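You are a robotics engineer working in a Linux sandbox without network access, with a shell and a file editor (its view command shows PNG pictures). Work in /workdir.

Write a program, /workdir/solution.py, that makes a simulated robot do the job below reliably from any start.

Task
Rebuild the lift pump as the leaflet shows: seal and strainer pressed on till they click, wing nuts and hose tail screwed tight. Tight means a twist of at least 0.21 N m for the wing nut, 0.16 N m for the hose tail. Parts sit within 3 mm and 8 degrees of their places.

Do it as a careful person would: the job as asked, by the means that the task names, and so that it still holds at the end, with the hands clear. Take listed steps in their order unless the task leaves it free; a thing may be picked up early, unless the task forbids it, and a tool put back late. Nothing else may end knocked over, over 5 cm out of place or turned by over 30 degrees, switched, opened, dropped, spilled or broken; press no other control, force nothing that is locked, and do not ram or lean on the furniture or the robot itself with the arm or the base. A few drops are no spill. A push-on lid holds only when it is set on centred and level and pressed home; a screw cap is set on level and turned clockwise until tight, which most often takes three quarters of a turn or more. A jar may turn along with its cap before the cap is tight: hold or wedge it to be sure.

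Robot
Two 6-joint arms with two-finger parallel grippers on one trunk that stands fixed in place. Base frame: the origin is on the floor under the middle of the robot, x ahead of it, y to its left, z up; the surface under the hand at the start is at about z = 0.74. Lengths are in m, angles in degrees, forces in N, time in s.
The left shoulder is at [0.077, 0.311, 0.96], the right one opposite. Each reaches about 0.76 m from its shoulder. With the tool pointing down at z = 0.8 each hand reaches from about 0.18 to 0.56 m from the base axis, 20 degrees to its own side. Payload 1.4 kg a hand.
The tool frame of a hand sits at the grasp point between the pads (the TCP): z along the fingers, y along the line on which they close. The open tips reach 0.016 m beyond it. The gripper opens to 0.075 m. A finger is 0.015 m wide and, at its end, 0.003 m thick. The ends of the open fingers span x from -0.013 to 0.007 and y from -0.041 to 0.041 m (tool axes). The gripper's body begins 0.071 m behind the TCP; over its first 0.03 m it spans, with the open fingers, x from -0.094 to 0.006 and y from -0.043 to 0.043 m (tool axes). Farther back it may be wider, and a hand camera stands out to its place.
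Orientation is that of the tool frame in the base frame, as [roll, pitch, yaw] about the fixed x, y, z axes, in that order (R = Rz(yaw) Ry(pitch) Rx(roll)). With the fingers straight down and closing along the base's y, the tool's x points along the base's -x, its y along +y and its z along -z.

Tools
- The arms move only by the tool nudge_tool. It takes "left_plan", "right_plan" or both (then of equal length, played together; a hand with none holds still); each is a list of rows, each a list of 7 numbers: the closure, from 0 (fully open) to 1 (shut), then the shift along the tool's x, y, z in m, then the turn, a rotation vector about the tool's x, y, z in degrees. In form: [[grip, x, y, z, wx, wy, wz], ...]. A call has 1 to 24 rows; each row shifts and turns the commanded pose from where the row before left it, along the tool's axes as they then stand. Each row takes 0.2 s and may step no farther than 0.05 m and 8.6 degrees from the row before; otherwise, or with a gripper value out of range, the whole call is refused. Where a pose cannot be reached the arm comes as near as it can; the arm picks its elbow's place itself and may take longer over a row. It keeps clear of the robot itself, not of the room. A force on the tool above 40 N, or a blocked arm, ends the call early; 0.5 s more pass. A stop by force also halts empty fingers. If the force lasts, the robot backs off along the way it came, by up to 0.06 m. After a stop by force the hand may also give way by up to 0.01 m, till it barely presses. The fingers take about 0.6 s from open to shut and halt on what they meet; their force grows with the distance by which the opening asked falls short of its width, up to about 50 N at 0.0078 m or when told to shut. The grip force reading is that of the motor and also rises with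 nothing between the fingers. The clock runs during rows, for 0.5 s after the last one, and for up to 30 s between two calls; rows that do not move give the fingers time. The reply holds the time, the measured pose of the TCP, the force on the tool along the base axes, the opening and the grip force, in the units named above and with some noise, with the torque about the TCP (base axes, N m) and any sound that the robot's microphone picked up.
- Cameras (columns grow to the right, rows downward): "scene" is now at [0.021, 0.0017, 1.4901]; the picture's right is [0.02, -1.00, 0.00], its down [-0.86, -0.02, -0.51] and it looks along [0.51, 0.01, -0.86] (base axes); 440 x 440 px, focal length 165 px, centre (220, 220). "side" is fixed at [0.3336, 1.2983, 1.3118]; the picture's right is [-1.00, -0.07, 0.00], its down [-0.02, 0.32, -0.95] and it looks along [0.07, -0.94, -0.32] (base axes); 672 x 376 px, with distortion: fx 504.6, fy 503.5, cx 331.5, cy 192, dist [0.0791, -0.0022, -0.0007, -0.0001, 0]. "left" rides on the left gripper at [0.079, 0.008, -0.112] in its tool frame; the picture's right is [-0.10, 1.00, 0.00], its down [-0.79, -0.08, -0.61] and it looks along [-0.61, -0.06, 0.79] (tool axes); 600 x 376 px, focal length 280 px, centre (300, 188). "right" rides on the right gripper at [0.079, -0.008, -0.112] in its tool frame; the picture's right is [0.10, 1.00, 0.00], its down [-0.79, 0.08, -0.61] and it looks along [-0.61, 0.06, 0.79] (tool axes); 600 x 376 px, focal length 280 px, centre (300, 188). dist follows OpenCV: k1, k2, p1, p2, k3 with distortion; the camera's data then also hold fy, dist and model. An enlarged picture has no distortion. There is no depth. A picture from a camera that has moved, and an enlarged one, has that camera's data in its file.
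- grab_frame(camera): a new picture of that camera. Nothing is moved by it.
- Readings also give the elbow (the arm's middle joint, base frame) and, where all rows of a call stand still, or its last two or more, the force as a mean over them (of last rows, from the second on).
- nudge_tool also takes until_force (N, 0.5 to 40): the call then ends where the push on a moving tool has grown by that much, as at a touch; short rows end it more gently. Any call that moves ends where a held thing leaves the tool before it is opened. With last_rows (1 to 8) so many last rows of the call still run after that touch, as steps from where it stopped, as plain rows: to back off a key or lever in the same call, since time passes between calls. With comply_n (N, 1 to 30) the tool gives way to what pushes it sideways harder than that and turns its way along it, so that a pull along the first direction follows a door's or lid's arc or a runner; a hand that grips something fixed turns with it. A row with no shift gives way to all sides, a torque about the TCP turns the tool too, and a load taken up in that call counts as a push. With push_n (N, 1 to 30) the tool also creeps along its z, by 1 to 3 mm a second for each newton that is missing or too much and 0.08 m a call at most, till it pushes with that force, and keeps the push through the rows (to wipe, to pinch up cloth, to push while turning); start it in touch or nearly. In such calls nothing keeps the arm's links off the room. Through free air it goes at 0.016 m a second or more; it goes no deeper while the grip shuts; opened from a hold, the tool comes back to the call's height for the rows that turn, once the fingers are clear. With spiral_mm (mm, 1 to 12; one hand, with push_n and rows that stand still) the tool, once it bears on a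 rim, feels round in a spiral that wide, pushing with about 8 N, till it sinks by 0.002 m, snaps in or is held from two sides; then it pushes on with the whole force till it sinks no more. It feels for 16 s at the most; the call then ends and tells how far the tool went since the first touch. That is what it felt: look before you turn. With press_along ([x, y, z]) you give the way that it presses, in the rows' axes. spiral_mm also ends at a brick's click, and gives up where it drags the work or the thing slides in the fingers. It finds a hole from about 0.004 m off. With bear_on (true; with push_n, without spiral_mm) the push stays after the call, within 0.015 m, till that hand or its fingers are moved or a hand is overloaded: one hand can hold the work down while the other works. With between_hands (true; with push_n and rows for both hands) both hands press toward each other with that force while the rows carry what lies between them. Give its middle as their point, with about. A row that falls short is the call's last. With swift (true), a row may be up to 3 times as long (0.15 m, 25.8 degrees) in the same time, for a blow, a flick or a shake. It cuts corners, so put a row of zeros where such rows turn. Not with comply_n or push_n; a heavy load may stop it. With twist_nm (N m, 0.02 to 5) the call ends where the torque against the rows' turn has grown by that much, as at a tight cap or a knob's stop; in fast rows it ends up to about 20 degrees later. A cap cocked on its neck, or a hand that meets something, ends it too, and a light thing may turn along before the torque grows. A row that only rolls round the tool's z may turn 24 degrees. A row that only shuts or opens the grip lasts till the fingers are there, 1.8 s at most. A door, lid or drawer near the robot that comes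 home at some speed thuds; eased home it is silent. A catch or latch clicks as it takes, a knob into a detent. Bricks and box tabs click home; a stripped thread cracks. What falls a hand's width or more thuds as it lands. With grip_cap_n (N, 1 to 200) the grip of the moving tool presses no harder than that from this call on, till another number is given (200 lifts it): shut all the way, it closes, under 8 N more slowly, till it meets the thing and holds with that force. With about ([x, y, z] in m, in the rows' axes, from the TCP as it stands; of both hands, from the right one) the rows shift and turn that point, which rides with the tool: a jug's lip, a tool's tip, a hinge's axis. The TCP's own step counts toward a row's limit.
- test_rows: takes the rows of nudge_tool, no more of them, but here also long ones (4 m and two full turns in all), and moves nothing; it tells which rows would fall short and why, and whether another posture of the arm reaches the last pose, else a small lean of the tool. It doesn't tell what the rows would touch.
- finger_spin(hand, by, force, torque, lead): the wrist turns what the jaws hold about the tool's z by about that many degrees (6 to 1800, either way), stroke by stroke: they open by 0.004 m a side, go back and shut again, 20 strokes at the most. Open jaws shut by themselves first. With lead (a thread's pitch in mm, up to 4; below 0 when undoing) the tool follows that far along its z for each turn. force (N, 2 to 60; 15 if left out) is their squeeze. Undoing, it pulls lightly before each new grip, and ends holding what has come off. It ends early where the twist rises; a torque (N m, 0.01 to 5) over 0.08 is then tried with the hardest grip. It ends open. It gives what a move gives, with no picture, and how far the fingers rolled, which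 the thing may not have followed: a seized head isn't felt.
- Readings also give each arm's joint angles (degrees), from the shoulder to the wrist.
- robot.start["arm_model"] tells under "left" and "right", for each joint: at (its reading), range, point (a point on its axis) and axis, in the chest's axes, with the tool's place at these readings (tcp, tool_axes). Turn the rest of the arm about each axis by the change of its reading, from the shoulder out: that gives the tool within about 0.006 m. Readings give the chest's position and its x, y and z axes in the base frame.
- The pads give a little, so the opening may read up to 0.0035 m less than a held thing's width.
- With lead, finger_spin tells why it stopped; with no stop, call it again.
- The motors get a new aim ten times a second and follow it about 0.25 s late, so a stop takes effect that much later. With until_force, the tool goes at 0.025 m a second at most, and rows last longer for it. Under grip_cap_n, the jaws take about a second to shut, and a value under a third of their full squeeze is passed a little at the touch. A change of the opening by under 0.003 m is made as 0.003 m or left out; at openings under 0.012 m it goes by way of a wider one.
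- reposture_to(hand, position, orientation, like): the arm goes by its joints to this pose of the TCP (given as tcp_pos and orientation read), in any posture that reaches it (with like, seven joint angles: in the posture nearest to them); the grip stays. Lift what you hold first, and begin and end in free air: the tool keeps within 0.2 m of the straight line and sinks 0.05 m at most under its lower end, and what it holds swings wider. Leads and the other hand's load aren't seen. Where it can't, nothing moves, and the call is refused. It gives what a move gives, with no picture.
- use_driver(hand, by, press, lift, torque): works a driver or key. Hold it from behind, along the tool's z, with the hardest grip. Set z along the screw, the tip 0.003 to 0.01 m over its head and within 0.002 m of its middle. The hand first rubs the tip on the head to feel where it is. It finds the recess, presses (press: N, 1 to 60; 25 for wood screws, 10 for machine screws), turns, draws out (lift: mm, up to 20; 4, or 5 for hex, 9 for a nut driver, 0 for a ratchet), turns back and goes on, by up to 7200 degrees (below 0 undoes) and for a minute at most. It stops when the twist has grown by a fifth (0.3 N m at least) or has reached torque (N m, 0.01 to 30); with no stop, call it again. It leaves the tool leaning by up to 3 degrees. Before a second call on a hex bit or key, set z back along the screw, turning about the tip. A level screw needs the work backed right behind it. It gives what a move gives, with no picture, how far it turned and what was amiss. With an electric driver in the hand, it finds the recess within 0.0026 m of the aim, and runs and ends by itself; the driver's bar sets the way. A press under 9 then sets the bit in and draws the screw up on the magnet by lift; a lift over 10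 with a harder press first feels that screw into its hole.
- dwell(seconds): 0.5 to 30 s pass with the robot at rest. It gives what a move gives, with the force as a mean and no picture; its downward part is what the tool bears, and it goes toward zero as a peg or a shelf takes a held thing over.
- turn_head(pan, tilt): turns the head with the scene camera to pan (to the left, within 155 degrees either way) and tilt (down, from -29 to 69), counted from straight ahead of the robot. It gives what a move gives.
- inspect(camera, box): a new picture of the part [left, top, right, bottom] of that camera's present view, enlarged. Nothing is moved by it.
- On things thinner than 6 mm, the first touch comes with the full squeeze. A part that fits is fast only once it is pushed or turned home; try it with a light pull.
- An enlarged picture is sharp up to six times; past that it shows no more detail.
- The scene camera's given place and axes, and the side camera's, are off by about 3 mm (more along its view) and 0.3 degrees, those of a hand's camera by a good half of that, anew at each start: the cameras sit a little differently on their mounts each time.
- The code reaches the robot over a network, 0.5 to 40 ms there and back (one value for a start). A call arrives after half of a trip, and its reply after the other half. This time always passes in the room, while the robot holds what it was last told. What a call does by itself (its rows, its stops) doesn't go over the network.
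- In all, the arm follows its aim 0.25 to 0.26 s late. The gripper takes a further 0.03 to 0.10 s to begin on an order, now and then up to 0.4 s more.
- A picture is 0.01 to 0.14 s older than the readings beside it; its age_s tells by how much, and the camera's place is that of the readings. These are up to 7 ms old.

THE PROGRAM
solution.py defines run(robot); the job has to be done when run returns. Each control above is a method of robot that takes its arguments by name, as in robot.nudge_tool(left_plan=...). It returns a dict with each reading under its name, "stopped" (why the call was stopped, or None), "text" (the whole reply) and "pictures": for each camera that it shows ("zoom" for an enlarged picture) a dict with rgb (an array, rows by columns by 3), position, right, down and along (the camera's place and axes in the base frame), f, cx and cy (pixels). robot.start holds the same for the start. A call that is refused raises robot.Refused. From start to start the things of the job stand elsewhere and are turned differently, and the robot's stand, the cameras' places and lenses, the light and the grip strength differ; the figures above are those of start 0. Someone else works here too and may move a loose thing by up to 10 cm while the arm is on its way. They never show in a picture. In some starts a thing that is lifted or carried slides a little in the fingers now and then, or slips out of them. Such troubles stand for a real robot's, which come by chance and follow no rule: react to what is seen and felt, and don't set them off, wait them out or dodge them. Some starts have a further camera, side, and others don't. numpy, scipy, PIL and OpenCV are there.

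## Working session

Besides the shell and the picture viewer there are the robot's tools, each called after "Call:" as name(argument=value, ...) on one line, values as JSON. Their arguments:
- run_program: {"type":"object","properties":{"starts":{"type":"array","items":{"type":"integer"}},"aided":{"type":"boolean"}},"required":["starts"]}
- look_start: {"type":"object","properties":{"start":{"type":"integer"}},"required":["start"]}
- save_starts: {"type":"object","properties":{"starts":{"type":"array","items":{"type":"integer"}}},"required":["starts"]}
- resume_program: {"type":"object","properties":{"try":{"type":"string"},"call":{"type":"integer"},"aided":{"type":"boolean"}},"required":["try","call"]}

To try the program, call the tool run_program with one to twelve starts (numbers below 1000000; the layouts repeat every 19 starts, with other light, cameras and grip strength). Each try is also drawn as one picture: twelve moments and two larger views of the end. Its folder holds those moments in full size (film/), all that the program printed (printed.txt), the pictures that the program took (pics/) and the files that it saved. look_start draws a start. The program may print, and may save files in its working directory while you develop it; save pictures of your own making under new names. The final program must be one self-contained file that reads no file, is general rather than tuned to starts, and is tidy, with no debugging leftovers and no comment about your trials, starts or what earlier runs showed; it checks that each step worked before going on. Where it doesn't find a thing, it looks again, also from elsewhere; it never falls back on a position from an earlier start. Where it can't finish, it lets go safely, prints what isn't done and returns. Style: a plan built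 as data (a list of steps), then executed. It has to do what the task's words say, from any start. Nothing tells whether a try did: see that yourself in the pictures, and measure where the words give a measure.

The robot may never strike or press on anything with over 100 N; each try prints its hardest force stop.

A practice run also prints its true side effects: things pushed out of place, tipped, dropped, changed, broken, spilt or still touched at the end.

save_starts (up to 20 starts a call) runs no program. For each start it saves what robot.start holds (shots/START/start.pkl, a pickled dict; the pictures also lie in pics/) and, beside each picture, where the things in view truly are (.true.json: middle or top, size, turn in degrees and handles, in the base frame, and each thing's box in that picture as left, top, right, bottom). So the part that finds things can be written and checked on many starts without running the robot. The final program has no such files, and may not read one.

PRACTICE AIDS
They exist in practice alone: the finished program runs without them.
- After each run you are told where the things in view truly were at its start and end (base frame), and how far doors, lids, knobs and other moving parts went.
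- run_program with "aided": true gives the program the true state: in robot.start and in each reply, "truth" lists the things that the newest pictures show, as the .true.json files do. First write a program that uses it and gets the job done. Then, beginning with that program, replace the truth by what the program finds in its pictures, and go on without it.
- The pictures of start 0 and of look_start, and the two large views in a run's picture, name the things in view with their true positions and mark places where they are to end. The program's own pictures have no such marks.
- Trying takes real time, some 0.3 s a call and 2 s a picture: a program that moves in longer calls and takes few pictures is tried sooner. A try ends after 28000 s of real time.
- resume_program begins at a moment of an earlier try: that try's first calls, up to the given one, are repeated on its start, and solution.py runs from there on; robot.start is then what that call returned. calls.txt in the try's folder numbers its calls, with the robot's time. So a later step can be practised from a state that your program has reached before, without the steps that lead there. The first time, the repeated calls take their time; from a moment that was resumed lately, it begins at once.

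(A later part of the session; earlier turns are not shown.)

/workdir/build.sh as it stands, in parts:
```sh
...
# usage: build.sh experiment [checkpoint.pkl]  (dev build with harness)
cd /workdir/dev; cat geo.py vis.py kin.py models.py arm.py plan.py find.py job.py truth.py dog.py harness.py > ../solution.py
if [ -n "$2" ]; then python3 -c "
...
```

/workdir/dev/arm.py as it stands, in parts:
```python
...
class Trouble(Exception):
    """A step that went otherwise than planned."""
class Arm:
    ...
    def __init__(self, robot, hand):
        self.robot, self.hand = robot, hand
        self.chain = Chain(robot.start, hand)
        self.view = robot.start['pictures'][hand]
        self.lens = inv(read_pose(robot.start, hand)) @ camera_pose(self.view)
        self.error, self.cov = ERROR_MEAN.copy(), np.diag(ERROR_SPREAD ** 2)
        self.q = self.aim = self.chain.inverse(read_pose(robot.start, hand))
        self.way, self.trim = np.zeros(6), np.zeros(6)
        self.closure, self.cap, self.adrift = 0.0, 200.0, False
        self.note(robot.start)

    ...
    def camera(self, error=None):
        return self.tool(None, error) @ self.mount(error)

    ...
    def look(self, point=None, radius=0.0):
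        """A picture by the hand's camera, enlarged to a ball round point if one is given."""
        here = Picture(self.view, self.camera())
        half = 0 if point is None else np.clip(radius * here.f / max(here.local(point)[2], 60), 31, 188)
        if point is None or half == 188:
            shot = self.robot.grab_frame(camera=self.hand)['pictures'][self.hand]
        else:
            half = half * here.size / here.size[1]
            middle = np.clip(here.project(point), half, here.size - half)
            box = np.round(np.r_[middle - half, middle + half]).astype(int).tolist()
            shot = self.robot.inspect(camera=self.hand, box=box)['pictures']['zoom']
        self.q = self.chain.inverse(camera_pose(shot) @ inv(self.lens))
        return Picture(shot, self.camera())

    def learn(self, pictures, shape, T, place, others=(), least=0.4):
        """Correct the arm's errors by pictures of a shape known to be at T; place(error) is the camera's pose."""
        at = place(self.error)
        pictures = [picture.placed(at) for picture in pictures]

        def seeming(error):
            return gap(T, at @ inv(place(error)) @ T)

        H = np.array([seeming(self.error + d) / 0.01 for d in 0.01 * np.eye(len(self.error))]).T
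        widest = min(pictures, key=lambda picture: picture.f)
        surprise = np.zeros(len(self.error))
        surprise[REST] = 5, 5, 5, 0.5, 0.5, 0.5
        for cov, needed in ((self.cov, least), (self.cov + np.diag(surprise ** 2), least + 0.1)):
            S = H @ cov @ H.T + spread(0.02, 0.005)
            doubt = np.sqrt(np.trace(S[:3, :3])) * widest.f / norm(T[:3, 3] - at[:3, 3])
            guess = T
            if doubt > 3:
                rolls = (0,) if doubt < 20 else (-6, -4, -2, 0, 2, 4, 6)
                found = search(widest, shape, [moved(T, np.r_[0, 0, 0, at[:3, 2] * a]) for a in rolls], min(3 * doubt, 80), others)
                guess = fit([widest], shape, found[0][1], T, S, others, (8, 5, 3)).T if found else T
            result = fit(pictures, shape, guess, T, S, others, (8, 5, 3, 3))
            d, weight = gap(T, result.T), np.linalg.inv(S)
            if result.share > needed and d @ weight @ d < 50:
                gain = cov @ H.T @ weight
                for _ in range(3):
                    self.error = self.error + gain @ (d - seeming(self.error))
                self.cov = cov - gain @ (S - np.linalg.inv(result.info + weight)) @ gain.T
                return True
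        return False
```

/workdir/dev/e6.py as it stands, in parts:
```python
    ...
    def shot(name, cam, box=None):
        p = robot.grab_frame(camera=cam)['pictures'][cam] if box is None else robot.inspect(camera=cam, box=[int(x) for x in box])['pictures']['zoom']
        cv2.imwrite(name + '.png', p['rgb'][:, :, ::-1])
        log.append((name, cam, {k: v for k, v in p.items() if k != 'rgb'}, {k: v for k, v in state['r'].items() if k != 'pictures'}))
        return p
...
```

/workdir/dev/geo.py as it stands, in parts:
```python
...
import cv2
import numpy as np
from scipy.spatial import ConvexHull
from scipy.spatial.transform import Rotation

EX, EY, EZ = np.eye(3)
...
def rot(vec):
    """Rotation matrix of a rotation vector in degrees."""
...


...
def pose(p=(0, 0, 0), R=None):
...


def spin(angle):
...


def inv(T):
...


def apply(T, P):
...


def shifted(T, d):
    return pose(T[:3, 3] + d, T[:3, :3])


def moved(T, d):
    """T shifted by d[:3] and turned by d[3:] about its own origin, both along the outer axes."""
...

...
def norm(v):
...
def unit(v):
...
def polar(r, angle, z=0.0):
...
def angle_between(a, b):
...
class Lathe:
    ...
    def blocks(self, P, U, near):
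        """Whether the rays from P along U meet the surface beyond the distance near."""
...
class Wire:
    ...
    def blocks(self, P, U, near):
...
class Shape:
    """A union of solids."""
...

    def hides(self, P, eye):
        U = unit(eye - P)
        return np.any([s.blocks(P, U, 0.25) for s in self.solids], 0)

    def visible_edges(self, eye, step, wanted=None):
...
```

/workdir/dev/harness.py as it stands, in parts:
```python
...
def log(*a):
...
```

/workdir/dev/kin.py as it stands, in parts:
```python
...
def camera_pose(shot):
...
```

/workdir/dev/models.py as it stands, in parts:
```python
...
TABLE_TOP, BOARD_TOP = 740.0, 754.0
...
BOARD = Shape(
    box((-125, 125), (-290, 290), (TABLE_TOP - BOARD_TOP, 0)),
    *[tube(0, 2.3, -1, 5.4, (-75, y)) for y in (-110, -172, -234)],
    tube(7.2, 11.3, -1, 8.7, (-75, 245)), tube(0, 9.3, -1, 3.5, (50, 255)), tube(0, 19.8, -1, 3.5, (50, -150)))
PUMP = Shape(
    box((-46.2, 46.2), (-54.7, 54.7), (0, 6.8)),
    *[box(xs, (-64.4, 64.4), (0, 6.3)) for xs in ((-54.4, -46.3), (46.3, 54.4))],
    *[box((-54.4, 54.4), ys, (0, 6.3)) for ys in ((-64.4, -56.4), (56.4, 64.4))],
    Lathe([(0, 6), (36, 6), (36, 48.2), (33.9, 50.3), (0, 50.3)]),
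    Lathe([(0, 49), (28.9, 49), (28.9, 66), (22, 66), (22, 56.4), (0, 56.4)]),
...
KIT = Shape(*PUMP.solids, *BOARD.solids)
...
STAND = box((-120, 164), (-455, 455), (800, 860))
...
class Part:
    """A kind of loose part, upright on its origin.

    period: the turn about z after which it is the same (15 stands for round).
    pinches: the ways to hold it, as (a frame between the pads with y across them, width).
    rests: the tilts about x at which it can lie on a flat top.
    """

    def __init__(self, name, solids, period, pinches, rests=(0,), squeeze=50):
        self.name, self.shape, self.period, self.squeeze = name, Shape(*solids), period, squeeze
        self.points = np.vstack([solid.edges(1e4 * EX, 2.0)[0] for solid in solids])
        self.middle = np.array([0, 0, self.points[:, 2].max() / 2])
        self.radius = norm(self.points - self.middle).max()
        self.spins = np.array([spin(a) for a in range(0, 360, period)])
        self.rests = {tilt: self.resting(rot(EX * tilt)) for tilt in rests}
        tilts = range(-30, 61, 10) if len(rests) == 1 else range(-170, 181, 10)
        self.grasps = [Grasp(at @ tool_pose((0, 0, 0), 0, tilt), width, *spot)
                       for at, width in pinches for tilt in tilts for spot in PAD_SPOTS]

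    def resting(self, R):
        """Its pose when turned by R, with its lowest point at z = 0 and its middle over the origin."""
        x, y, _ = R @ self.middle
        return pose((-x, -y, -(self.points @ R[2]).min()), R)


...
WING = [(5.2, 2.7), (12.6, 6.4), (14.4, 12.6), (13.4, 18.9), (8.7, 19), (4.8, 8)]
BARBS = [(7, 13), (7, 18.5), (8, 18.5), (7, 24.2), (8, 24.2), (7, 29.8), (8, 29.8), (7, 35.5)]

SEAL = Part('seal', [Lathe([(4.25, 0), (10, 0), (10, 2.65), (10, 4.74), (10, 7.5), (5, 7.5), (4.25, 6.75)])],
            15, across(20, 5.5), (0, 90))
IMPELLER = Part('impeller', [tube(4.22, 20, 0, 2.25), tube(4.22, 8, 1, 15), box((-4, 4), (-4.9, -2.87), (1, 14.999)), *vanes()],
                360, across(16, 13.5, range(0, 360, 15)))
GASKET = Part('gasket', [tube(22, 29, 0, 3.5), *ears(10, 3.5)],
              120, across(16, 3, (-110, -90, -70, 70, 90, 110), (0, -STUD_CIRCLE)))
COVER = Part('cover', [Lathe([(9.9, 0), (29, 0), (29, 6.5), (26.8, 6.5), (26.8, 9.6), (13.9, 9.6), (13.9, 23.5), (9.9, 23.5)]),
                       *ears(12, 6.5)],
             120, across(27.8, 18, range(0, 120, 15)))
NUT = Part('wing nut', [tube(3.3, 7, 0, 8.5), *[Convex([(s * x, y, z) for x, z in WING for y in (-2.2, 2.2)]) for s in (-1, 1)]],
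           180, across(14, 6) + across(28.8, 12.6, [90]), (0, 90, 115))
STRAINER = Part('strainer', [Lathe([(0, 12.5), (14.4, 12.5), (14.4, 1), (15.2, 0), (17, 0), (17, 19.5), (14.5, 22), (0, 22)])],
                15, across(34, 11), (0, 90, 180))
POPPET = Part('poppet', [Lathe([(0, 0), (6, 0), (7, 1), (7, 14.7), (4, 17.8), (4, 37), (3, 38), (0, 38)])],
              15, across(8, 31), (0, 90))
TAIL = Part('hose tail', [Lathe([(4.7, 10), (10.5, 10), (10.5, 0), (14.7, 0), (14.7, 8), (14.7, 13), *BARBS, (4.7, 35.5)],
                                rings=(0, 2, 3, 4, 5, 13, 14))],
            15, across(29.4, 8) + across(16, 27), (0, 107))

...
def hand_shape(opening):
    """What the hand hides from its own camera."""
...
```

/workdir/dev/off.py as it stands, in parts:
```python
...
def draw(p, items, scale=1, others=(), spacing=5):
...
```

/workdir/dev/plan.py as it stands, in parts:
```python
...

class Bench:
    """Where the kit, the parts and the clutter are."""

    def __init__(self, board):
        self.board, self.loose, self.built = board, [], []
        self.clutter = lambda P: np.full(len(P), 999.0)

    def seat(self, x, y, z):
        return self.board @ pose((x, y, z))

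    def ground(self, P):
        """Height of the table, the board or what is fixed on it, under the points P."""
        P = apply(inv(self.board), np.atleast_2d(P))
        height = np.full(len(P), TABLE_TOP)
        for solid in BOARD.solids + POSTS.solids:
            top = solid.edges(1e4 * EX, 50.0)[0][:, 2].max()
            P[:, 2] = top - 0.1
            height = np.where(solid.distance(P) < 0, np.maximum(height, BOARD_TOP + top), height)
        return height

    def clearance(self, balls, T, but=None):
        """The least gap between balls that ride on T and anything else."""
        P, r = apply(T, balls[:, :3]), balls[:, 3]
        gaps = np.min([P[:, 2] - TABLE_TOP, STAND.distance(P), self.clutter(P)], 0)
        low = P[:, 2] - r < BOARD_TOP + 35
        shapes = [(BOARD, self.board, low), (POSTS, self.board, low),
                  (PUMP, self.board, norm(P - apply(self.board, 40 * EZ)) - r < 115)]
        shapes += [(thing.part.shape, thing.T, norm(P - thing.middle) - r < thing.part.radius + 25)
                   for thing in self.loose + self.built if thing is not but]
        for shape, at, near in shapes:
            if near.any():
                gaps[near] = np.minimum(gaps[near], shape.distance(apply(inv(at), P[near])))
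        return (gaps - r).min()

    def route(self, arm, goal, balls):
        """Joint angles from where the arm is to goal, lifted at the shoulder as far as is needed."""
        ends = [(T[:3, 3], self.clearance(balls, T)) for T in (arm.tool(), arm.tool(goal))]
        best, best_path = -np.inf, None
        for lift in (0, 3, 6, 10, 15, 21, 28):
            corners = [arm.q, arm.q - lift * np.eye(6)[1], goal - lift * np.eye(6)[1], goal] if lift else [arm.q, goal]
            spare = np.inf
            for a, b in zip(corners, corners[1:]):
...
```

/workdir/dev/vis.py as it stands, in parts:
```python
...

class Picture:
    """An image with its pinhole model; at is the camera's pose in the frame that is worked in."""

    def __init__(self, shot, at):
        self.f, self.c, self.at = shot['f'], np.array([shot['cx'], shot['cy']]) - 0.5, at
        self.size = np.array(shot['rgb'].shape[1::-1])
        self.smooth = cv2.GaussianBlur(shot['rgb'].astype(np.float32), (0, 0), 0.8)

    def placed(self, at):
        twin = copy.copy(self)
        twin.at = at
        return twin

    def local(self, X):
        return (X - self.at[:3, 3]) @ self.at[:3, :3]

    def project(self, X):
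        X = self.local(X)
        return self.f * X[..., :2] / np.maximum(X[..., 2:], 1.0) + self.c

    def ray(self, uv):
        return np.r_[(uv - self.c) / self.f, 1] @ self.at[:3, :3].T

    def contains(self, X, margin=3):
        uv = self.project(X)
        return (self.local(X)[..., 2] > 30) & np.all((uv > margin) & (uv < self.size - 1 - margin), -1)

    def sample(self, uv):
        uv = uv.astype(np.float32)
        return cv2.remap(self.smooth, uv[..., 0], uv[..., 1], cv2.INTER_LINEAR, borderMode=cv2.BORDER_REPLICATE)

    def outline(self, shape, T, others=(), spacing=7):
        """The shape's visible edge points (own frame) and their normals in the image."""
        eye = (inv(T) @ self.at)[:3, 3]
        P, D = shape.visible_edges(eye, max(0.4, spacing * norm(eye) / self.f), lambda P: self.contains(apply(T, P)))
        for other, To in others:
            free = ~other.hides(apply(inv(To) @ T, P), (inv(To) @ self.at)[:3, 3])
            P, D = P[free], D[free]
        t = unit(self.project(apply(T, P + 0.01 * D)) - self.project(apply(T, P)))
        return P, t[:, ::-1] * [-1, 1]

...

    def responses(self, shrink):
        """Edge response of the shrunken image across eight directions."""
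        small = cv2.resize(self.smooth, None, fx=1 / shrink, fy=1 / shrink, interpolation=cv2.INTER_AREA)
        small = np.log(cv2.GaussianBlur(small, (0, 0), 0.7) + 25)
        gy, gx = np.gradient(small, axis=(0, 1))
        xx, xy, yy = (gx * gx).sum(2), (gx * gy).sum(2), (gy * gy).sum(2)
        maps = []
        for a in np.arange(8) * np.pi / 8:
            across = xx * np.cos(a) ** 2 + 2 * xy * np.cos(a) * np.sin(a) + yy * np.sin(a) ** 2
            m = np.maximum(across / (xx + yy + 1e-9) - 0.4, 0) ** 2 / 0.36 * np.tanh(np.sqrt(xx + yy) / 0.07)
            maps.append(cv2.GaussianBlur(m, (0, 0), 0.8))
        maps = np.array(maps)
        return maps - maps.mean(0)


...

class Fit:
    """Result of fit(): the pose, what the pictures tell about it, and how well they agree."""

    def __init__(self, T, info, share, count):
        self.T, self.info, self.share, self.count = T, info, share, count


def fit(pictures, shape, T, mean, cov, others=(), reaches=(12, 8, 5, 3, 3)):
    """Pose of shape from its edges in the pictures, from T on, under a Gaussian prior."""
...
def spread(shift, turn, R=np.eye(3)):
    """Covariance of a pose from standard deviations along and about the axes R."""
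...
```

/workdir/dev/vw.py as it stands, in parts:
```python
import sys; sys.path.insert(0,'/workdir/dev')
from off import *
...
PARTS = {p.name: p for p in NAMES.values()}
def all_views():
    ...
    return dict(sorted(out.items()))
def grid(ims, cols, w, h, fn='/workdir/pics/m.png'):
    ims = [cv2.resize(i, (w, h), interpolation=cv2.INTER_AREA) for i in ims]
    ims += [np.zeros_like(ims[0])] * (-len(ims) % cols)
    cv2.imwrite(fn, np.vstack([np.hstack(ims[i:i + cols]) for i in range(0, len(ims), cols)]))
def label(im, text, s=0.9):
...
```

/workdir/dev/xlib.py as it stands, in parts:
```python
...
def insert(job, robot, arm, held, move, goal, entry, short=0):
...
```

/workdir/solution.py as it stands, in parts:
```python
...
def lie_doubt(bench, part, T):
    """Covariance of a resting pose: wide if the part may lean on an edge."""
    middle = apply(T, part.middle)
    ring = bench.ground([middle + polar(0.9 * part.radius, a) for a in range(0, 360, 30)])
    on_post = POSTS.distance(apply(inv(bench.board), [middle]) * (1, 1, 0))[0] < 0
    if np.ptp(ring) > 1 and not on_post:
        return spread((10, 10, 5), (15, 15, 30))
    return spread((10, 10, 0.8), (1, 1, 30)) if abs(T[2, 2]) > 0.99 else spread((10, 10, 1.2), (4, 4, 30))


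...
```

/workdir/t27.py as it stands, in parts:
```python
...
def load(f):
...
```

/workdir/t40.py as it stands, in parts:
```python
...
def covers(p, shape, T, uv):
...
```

View /workdir/pics/m.png

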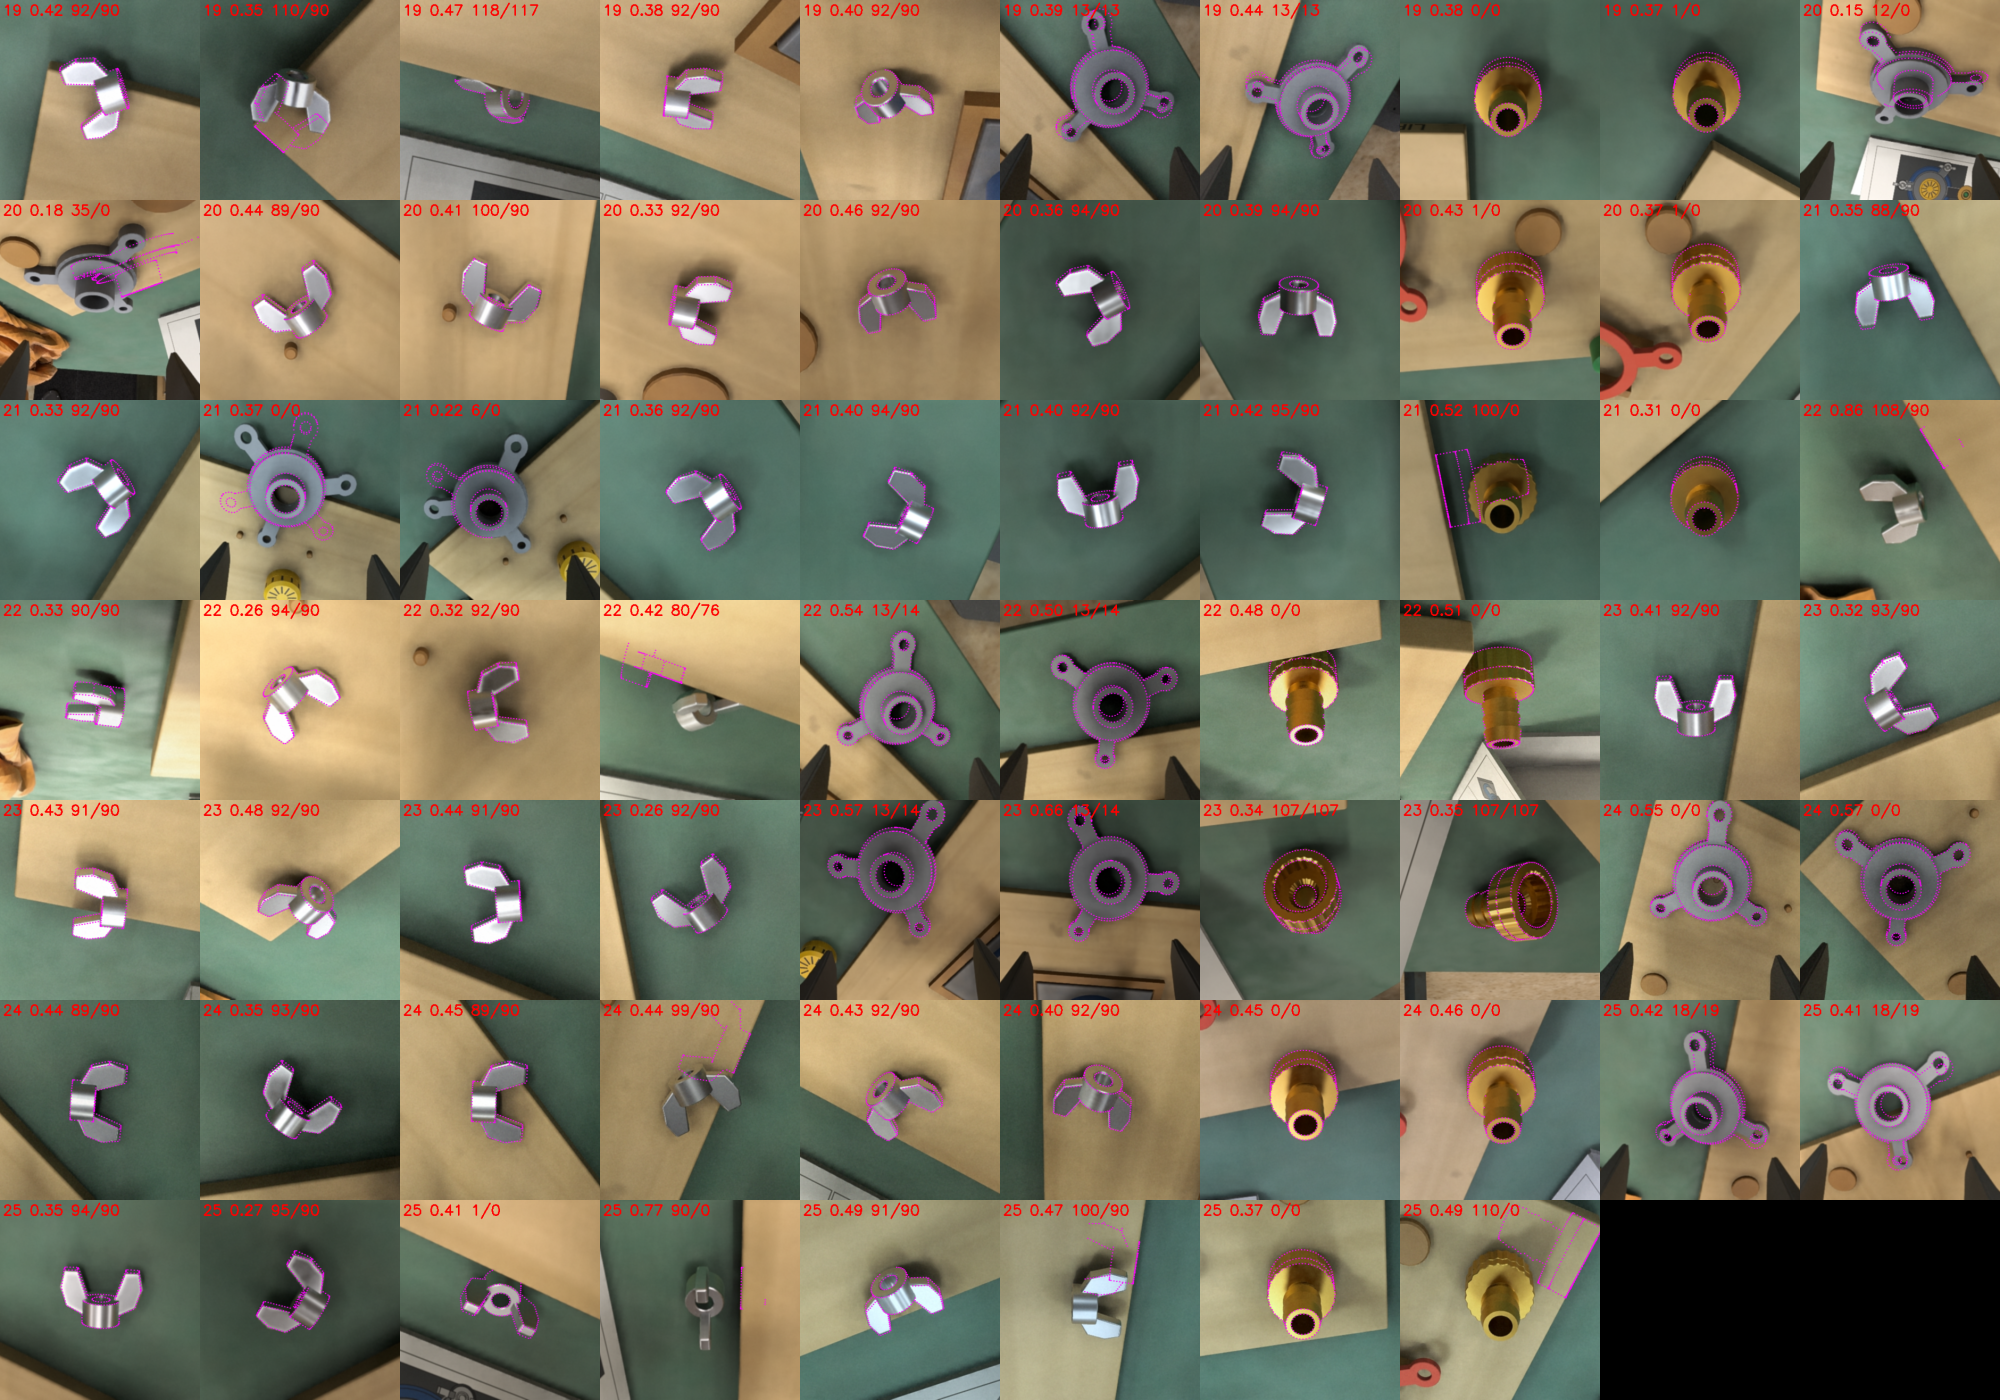

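```bash
cd /workdir/dev; cp vis.py vis_v2.py; python3 - <<'EOF'
s = open('geo.py').read()
s = s.replace("import numpy as np\n", "import numpy as np\nfrom scipy import ndimage\n")
s = s.replace('''def shifted(T, d):''', '''def grid(*axes):
    """Points at all combinations of the values along the axes."""
    return np.stack(np.meshgrid(*axes, indexing='ij'), -1).astype(float)


def shifted(T, d):''')
s = s.replace('''    def hides(self, P, eye):
        U = unit(eye - P)
        return np.any([s.blocks(P, U, 0.25) for s in self.solids], 0)
''', '''    def hides(self, P, eye, T=np.eye(4)):
        """Whether the shape, at the pose T, stands between the points P and the eye."""
        P, eye = apply(inv(T), P), apply(inv(T), eye)
        U = unit(eye - P)
        return np.any([s.blocks(P, U, 0.25) for s in self.solids], 0)
''')
open('geo.py', 'w').write(s)

s = open('vis.py').read()
a = s.index("class Picture"); b = s.index("    def local(self")
s = s[:a] + '''class Picture:
    """An image with its pinhole model; at is the camera's pose, and wood the colour that the board has in it."""

    def __init__(self, shot, at, wood=None):
        self.f, self.c, self.at, self.wood = shot['f'], np.array([shot['cx'], shot['cy']]) - 0.5, at, wood
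        self.smooth = cv2.GaussianBlur(shot['rgb'].astype(np.float32), (0, 0), 0.8)

    @property
    def size(self):
        return np.array(self.smooth.shape[1::-1])

    def but(self, **changes):
        twin = copy.copy(self)
        vars(twin).update(changes)
        return twin

    def shrunk(self, k):
        w, h = self.size // k
        small = cv2.resize(self.smooth[:h * k, :w * k], (w, h), interpolation=cv2.INTER_AREA)
        return self.but(f=self.f / k, c=(self.c + 0.5) / k - 0.5, smooth=small)

    def cut(self, point, radius):
        """The part of it that shows a ball."""
        middle, half = np.clip(self.project(point), 0, self.size), 1.2 * radius * self.scale(point) + 12
        low, high = np.maximum(middle - half, 0).astype(int), (middle + half).astype(int)
        return self.but(c=self.c - low, smooth=self.smooth[low[1]:high[1], low[0]:high[0]])

    def scale(self, point):
        return self.f / max(self.local(point)[2], 50)

''' + s[b:]
s = s.replace('''        return np.r_[(uv - self.c) / self.f, 1] @ self.at[:3, :3].T
''', '''        return (uv - self.c) / self.f @ self.at[:3, :2].T + self.at[:3, 2]

    def on_level(self, uv, z):
        """The points at the height z that the pixels uv show."""
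        ray = self.ray(uv)
        return self.at[:3, 3] + ray * (z - self.at[2, 3]) / np.minimum(ray[..., 2:], -0.05)
''')
s = s.replace('''    def outline(self''', '''    def tint(self, rgb):
        """Red and blue against green, counted from the wood's."""
        level = np.log((rgb + 4) / (self.wood + 4))
        return level[..., ::2] - level[..., 1:2]

    def hidden(self, X, others):
        hidden = np.zeros(len(X), bool)
        for shape, T in others:
            hidden |= shape.hides(X, self.at[:3, 3], T)
        return hidden

    def silhouette(self, part, T):
        """Pixels of a grid over a part, and which of them it covers."""
        middle = apply(T, part.middle)
        steps = np.linspace(-1.25, 1.25, 27) * part.radius * self.scale(middle)
        uv = self.project(middle) + grid(steps, steps).reshape(-1, 2)
        return uv, self.hidden(self.at[:3, 3] + 2000 * self.ray(uv), [(part.shape, T)])

    def outline(self''')
s = s.replace('''        for other, To in others:
            free = ~other.hides(apply(inv(To) @ T, P), (inv(To) @ self.at)[:3, 3])
            P, D = P[free], D[free]
''', '''        free = ~self.hidden(apply(T, P), others)
        P, D = P[free], D[free]
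''')
a = s.index("    def responses(self"); b = s.index("class Fit")
s = s[:a] + '''    def responses(self):
        """Edge response across eight directions."""
        gy, gx = np.gradient(np.log(cv2.GaussianBlur(self.smooth, (0, 0), 0.7) + 25), axis=(0, 1))
        xx, xy, yy = (gx * gx).sum(2), (gx * gy).sum(2), (gy * gy).sum(2)
        maps = []
        for a in np.arange(8) * np.pi / 8:
            across = xx * np.cos(a) ** 2 + 2 * xy * np.cos(a) * np.sin(a) + yy * np.sin(a) ** 2
            m = np.maximum(across / (xx + yy + 1e-9) - 0.4, 0) ** 2 / 0.36 * np.tanh(np.sqrt(xx + yy) / 0.07)
            maps.append(cv2.GaussianBlur(m, (0, 0), 0.8))
        maps = np.array(maps)
        return maps - maps.mean(0)


def search(picture, shape, guesses, reach, others=(), paint=None, covered=None):
    """Slide each guessed pose over the picture by up to reach pixels; (score, pose, guess), best first.

    The score counts edges and, if given, the values of the image paint at the pixels covered(pose).
    """
    r = int(reach) + 1
    maps = [*picture.responses(), np.zeros(picture.size[::-1]) if paint is None else paint]
    windows = np.lib.stride_tricks.sliding_window_view(np.pad(maps, ((0, 0), (r, r), (r, r))), (2 * r + 1,) * 2, (1, 2))

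    def total(layer, uv):
        u, v = np.clip(np.round(uv), 0, picture.size - 1).astype(int).T
        return windows[layer, v, u].sum(0)

    found = []
    for T in guesses:
        P, n = picture.outline(shape, T, others, spacing=3)
        if len(P) < 8:
            continue
        direction = np.round(np.arctan2(n[:, 1], n[:, 0]) / (np.pi / 8)).astype(int) % 8
        score = total(direction, picture.project(apply(T, P))) / (len(P) + 10)
        if paint is not None:
            score += total(8, covered(T))
        v, u = np.unravel_index(score.argmax(), score.shape)
        centre = picture.project(apply(T, P.mean(0)))
        a, b = picture.ray(centre), picture.ray(centre + (u - r, v - r))
        swing = moved(picture.at, np.r_[0, 0, 0, unit(np.cross(a, b)) * angle_between(a, b)]) @ inv(picture.at)
        found.append((score[v, u], swing @ T, T))
    return sorted(found, key=lambda x: -x[0])


''' + s[b:]
open('vis.py', 'w').write(s)

s = open('arm.py').read()
s = s.replace("picture.placed(at)", "picture.but(at=at)")
s = s.replace("found = search(widest, shape, [moved(T, np.r_[0, 0, 0, at[:3, 2] * a]) for a in rolls], min(3 * doubt, 80), others)",
 "guesses = [moved(T, np.r_[0, 0, 0, at[:3, 2] * a]) for a in rolls]\n                found = search(widest.shrunk(3), shape, guesses, min(doubt, 27), others)")
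s = s.replace("return Picture(shot, self.camera())", "return Picture(shot, self.camera(), self.wood)")
s = s.replace("self.closure, self.cap, self.adrift = 0.0, 200.0, False", "self.closure, self.cap, self.adrift, self.wood = 0.0, 200.0, False, None")
open('arm.py', 'w').write(s)

s = open('models.py').read()
s = s.replace("def __init__(self, name, solids, period, pinches, rests=(0,), squeeze=50):\n        self.name, self.shape, self.period, self.squeeze = name, Shape(*solids), period, squeeze",
 "def __init__(self, name, solids, colour, period, pinches, rests=(0,), squeeze=50):\n        self.name, self.shape, self.period, self.squeeze = name, Shape(*solids), period, squeeze\n        self.tint, self.tint_spread = np.array(colour)")
s = s.replace("    period: the turn", "    colour: its tint and how far that varies.\n    period: the turn")
s = s.replace("BARBS = [", "GREY, RED, GREEN = ((-0.14, 0.3), (0.055, 0.06)), ((0.63, 0.06), (0.12, 0.08)), ((-0.76, -0.22), (0.14, 0.1))\nYELLOW, BRASS = ((0.02, -0.75), (0.07, 0.25)), ((0.15, -0.7), (0.1, 0.22))\nBARBS = [")
s = s.replace("            15, across(20, 5.5)", "            GREY, 15, across(20, 5.5)").replace("                360, across", "                GREY, 360, across").replace("              120, across(16, 3", "              RED, 120, across(16, 3").replace("             120, across(27.8", "             GREY, 120, across(27.8")
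s = s.replace("           180, across(14, 6)", "           GREY, 180, across(14, 6)").replace("                15, across(34, 11)", "                YELLOW, 15, across(34, 11)").replace("              15, across(8, 31)", "              GREEN, 15, across(8, 31)").replace("            15, across(29.4", "            BRASS, 15, across(29.4")
open('models.py', 'w').write(s)

s = open('plan.py').read()
a = s.index("class Bench"); b = s.index("    def seat(self")
s = s[:a] + '''class Bench:
    """Where the kit, the parts and the clutter are."""

    CELL = 5
    MAP = grid(range(130, 801, CELL), range(-480, 481, CELL), [TABLE_TOP])[:, :, 0]

    def __init__(self, board):
        self.board, self.loose, self.built = board, [], []
        self.table_tint, self.open_ground = np.zeros(2), np.full(self.MAP.shape[:2], 999.0)

    def map_clutter(self, picture):
        """Clutter is whatever large thing hides the table, the kit apart."""
        P = self.MAP.reshape(-1, 3)
        tint = picture.tint(picture.sample(picture.project(self.MAP)))
        kit = picture.hidden(P - EZ, [(KIT, self.board)]).reshape(tint.shape[:2])
        beside = ndimage.distance_transform_edt(~kit) * self.CELL
        self.table_tint = np.median(tint[(beside > 15) & (beside < 50)], 0)
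        clear = (beside < 12) | (norm(tint - self.table_tint) < 0.13)
        beyond_front = np.maximum.accumulate(ndimage.binary_opening(clear, iterations=2), axis=0)
        covered = ndimage.binary_closing(np.pad(beyond_front & ~clear, 3, 'edge'))[3:-3, 3:-3]
        core = ndimage.distance_transform_edt(covered) * self.CELL > 42
        if core.any():
            clutter = ndimage.binary_dilation(core, iterations=17, mask=covered)
            self.open_ground = (ndimage.distance_transform_edt(~clutter) - ndimage.distance_transform_edt(clutter)) * self.CELL

    def from_clutter(self, P):
        """How far the places under the points P are from the foot of the clutter."""
        return ndimage.map_coordinates(self.open_ground, (P - self.MAP[0, 0])[:, :2].T / self.CELL, order=1, mode='nearest')

    def clutter(self, P):
        """Distance from the clutter, which is taken to rise like a steep heap."""
        return 0.55 * (P[:, 2] - TABLE_TOP) + 0.84 * self.from_clutter(P) - 5

''' + s[b:]
s = s.replace("        height = np.full(len(P), TABLE_TOP)\n", "        height = np.full(len(P), TABLE_TOP)\n")
open('plan.py', 'w').write(s)
EOF
cat > find.py <<'EOF'


# ---------------------------------------------------------------- finding things

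def overview(robot):
    """The scene camera's view of the table, put together from enlarged pieces."""
    wide = robot.grab_frame(camera='scene')['pictures']['scene']
    at, size, side, zoom = camera_pose(wide), np.array(wide['rgb'].shape[1::-1]), 88, 5
    corners = Picture(wide, at).project(grid((190, 800), (-480, 480), [TABLE_TOP]).reshape(-1, 3))
    low, high = np.clip([corners.min(0), corners.max(0)], 0, size).astype(int)
    count = np.minimum(np.ceil((high - low) / side).astype(int), size // side)
    left, top = np.minimum(low, size - side * count).tolist()

    def piece(u, v):
        rgb = robot.inspect(camera='scene', box=[u, v, u + side, v + side])['pictures']['zoom']['rgb']
        exposure = wide['rgb'][v:v + side, u:u + side].mean((0, 1)) / (rgb.mean((0, 1)) + 0.01)
        return cv2.resize(rgb, (zoom * side, zoom * side)) * exposure

    rgb = np.vstack([np.hstack([piece(left + side * i, top + side * j) for i in range(count[0])]) for j in range(count[1])])
    return Picture(dict(rgb=rgb, f=zoom * wide['f'], cx=zoom * (wide['cx'] - left), cy=zoom * (wide['cy'] - top)), at)


def find_board(picture):
    """The kit's pose in the overview."""
    guesses = [pose((x, 0, BOARD_TOP)) @ spin(a) for x in (340, 440, 540) for a in (-12, -6, 0, 6, 12)]
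    fits = []
    for _, T, guess in search(picture.shrunk(4), KIT, guesses, 36)[:3]:
        T = pose(picture.on_level(picture.project(T[:3, 3]), BOARD_TOP), guess[:3, :3])
        fits.append(fit([picture], KIT, T, T, spread((20, 20, 5), (0.5, 0.5, 5)), reaches=(24, 16, 10, 6, 4, 3)))
    best = max(fits, key=lambda result: result.share)
    if best.share < 0.45:
        raise Trouble('the kit is not to be seen')
    return best.T


def wood_colour(picture, board, others=()):
    X = apply(board, grid(range(-115, 116, 10), range(-280, 281, 10), [0]).reshape(-1, 3))
    X = X[picture.contains(X) & ~picture.hidden(X, [(PUMP, board), *others])]
    return np.median(picture.sample(picture.project(X)[None])[0], 0)


def likeness(bench, picture, part, others):
    """How much each pixel has the part's colour and not the ground's; nothing where other things are known to be."""
    tint = picture.tint(picture.smooth)
    ground = 3.3
    for end in (np.array([0.27, -0.22]), bench.table_tint):
        along = np.clip(tint @ end / (end @ end), 0, 1.1)
        ground = np.minimum(ground, norm(tint - along[..., None] * end) / 0.045)
    like = 0.5 + 0.5 * np.tanh((ground ** 2 - norm((tint - part.tint) / part.tint_spread) ** 2) / 4)
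    v, u = np.nonzero(like > 0.05)
    X = picture.on_level(np.c_[u, v], TABLE_TOP)
    inside = np.all((X >= bench.MAP[0, 0] - EZ) & (X <= bench.MAP[-1, -1] + EZ), 1)
    known = np.zeros(like.shape, np.uint8)
    known[v, u] = ~inside | picture.hidden(X, others) | (bench.from_clutter(X) < 3)
    return np.where(cv2.dilate(known, np.ones((3, 3))), 0, like).astype(np.float32)


def may_lean(bench, part, middle):
    ring = bench.ground([middle + polar(part.radius + 3, a) for a in range(0, 360, 20)])
    return np.ptp(ring) > 1


def lie_doubt(bench, part, T):
    """Covariance of a resting pose: wide if the part may lean on an edge."""
    if may_lean(bench, part, apply(T, part.middle)):
        return spread((10, 10, 4), (15, 15, 30))
    return spread((10, 10, 0.8), (1, 1, 30)) if abs(T[2, 2]) > 0.99 else spread((10, 10, 1.2), (4, 4, 30))


def ways_to_lie(bench, picture, part, pixel):
    """Poses that a part may have whose middle shows at the pixel."""
    def lying(rest, level, lean=np.eye(3)):
        T = pose(R=lean) @ rest
        height = level + apply(T, part.middle)[2] - apply(T, part.points)[:, 2].min()
        return shifted(T, picture.on_level(pixel, height) - apply(T, part.middle))

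    rests = [spin(yaw) @ rest for tilt, rest in part.rests.items() for yaw in range(0, 360 if tilt % 180 else part.period, 15)]
    middle = picture.on_level(pixel, TABLE_TOP + 15)
    ring = np.array([polar(part.radius + 3, a) for a in range(0, 360, 20)])
    heights = bench.ground(middle + np.vstack([ring, 0.4 * ring, 0 * EZ]))
    poses = [lying(rest, level) for level in np.unique(heights) for rest in rests]
    if heights.min() == TABLE_TOP and heights.max() > TABLE_TOP:
        edge = np.cross(unit((heights[:len(ring)] > TABLE_TOP) @ ring + 1e-6 * EX), EZ)
        poses += [lying(rest, TABLE_TOP, rot(edge * lean)) for lean in range(15, int(1500 / part.radius), 15) for rest in rests]
    return poses


class Sighting:
    """A pose of a part, with how well its edges (share) and its colour (overlap) bear it out."""

    def __init__(self, T, share=0.0, overlap=0.0, score=-1.0):
        self.T, self.share, self.overlap, self.score = T, share, overlap, score


def identify(bench, picture, part, guesses, reach, others):
    """The best Sighting of a part within reach (mm) of the guessed poses."""
    middle = apply(guesses[0], part.middle)
    picture, scale = picture.cut(middle, 1.3 * part.radius + reach), picture.scale(middle)
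    small = picture.shrunk(int(np.clip(round(part.radius * scale / 16), 1, 6)))
    like = likeness(bench, small, part, others)
    paint, others = (1.35 * like - 0.35) / 300, [*others, (BOARD, bench.board)]

    def covered(T):
        uv, inside = small.silhouette(part, T)
        return uv[inside]

    best = Sighting(guesses[0])
    for _, T, guess in search(small, part.shape, guesses, reach * small.scale(middle), others, paint, covered)[:8]:
        start = apply(guess, part.middle)
        T = shifted(guess, picture.on_level(picture.project(apply(T, part.middle)), start[2]) - start)
        reaches = [int(np.clip(r * scale, 3, 14)) for r in (2.5, 1.8, 1.2, 0.7, 0.5)]
        result = fit([picture], part.shape, T, T, lie_doubt(bench, part, T), others, reaches)
        uv, inside = small.silhouette(part, result.T)
        values = ndimage.map_coordinates(like, uv[:, ::-1].T, order=1)
        inside &= ~small.hidden(small.on_level(uv, apply(result.T, part.middle)[2]), others)
        overlap = values[inside].sum() / (inside.sum() + values[~inside].sum() + 5)
        score = (1.35 * values[inside] - 0.35).sum() / 300 + 0.5 * result.share * result.count / (result.count + 20)
        if score > best.score:
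            best = Sighting(result.T, result.share, overlap, score)
    return best


def blobs(bench, picture, part, others, count):
    """Pixels at which most of a part's colour is gathered."""
    scale = picture.scale(picture.on_level(picture.size / 2, BOARD_TOP))
    small = picture.shrunk(max(1, int(scale * 2.5)))
    radius = part.radius * scale * small.f / picture.f
    mass = cv2.GaussianBlur(likeness(bench, small, part, others), (0, 0), 0.55 * radius, borderType=cv2.BORDER_CONSTANT)
    v, u = np.nonzero((mass == ndimage.maximum_filter(mass, int(1.5 * radius))) & (mass > 0.06))
    order = np.argsort(-mass[v, u])[:count]
    return picture.project(small.on_level(np.c_[u, v][order], TABLE_TOP))


def spot(bench, picture, part, others, count=1):
    """Sightings of a kind of part anywhere in the picture, the surest first."""
    found = [identify(bench, picture, part, ways_to_lie(bench, picture, part, pixel), 0.5 * part.radius, others)
             for pixel in blobs(bench, picture, part, others, count)]
    return sorted(found, key=lambda sighting: -sighting.overlap)
EOF
cd ..; sed -i 's/def grid(ims/def sheet(ims/' dev/vw.py; cat > t41.py <<'EOF'
import sys; sys.path.insert(0,'/workdir/dev')
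from vw import *
ims = []
which = sys.argv[1].split(',')
for s, f in all_views().items():
    if len(sys.argv) > 2 and str(s) not in sys.argv[2].split(','): continue
    D = pickle.load(open(f, 'rb')); bench = Bench(D['board'])
    sc = Picture(D['scene']['shot'], D['scene']['at']); sc.wood = wood_colour(sc, bench.board); bench.map_clutter(sc)
    wood = {c['hand']: wood_colour(Picture(c['shot'], c['at']), D['board'], [(hand_shape(75), c['tool'])]) for c in D['cal']}
    for v in D['views']:
        part = PARTS[v['part']]
        if part.name.split()[-1] not in which: continue
        p = Picture(v['shot'], v['at'], wood[v['hand']]); others = [(hand_shape(75), v['tool']), (PUMP, D['board']), (Shape(STAND), np.eye(4))]
        t0 = time.time(); r = (spot(bench, p, part, others, 1) + [Sighting(pose(v['m']))])[0]
        im = draw(p, [(part.shape, r.T)], 1, others + [(BOARD, bench.board)])
        L = likeness(bench, p.shrunk(4), part, others); im[-94:, -112 - 94:-112] = (L[:, 28:122, None] * 255)
        im = label(im[:, 112:-112], '%d %.2f %.2f %.0f/%d' % (s, r.share, r.overlap, angle_between(r.T[:3, 2], EZ), v['truth']['tilt']))
        cv2.putText(im, '%s %.1fs' % ((apply(r.T, part.middle) - v['m']).round(0), time.time() - t0), (5, 60), 0, 0.8, (255, 255, 255), 2); ims.append(im)
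sheet(ims, 9, 215, 215)
EOF
timeout 550 python3 t41.py nut,cover,tail
```

```text
(no output)
```

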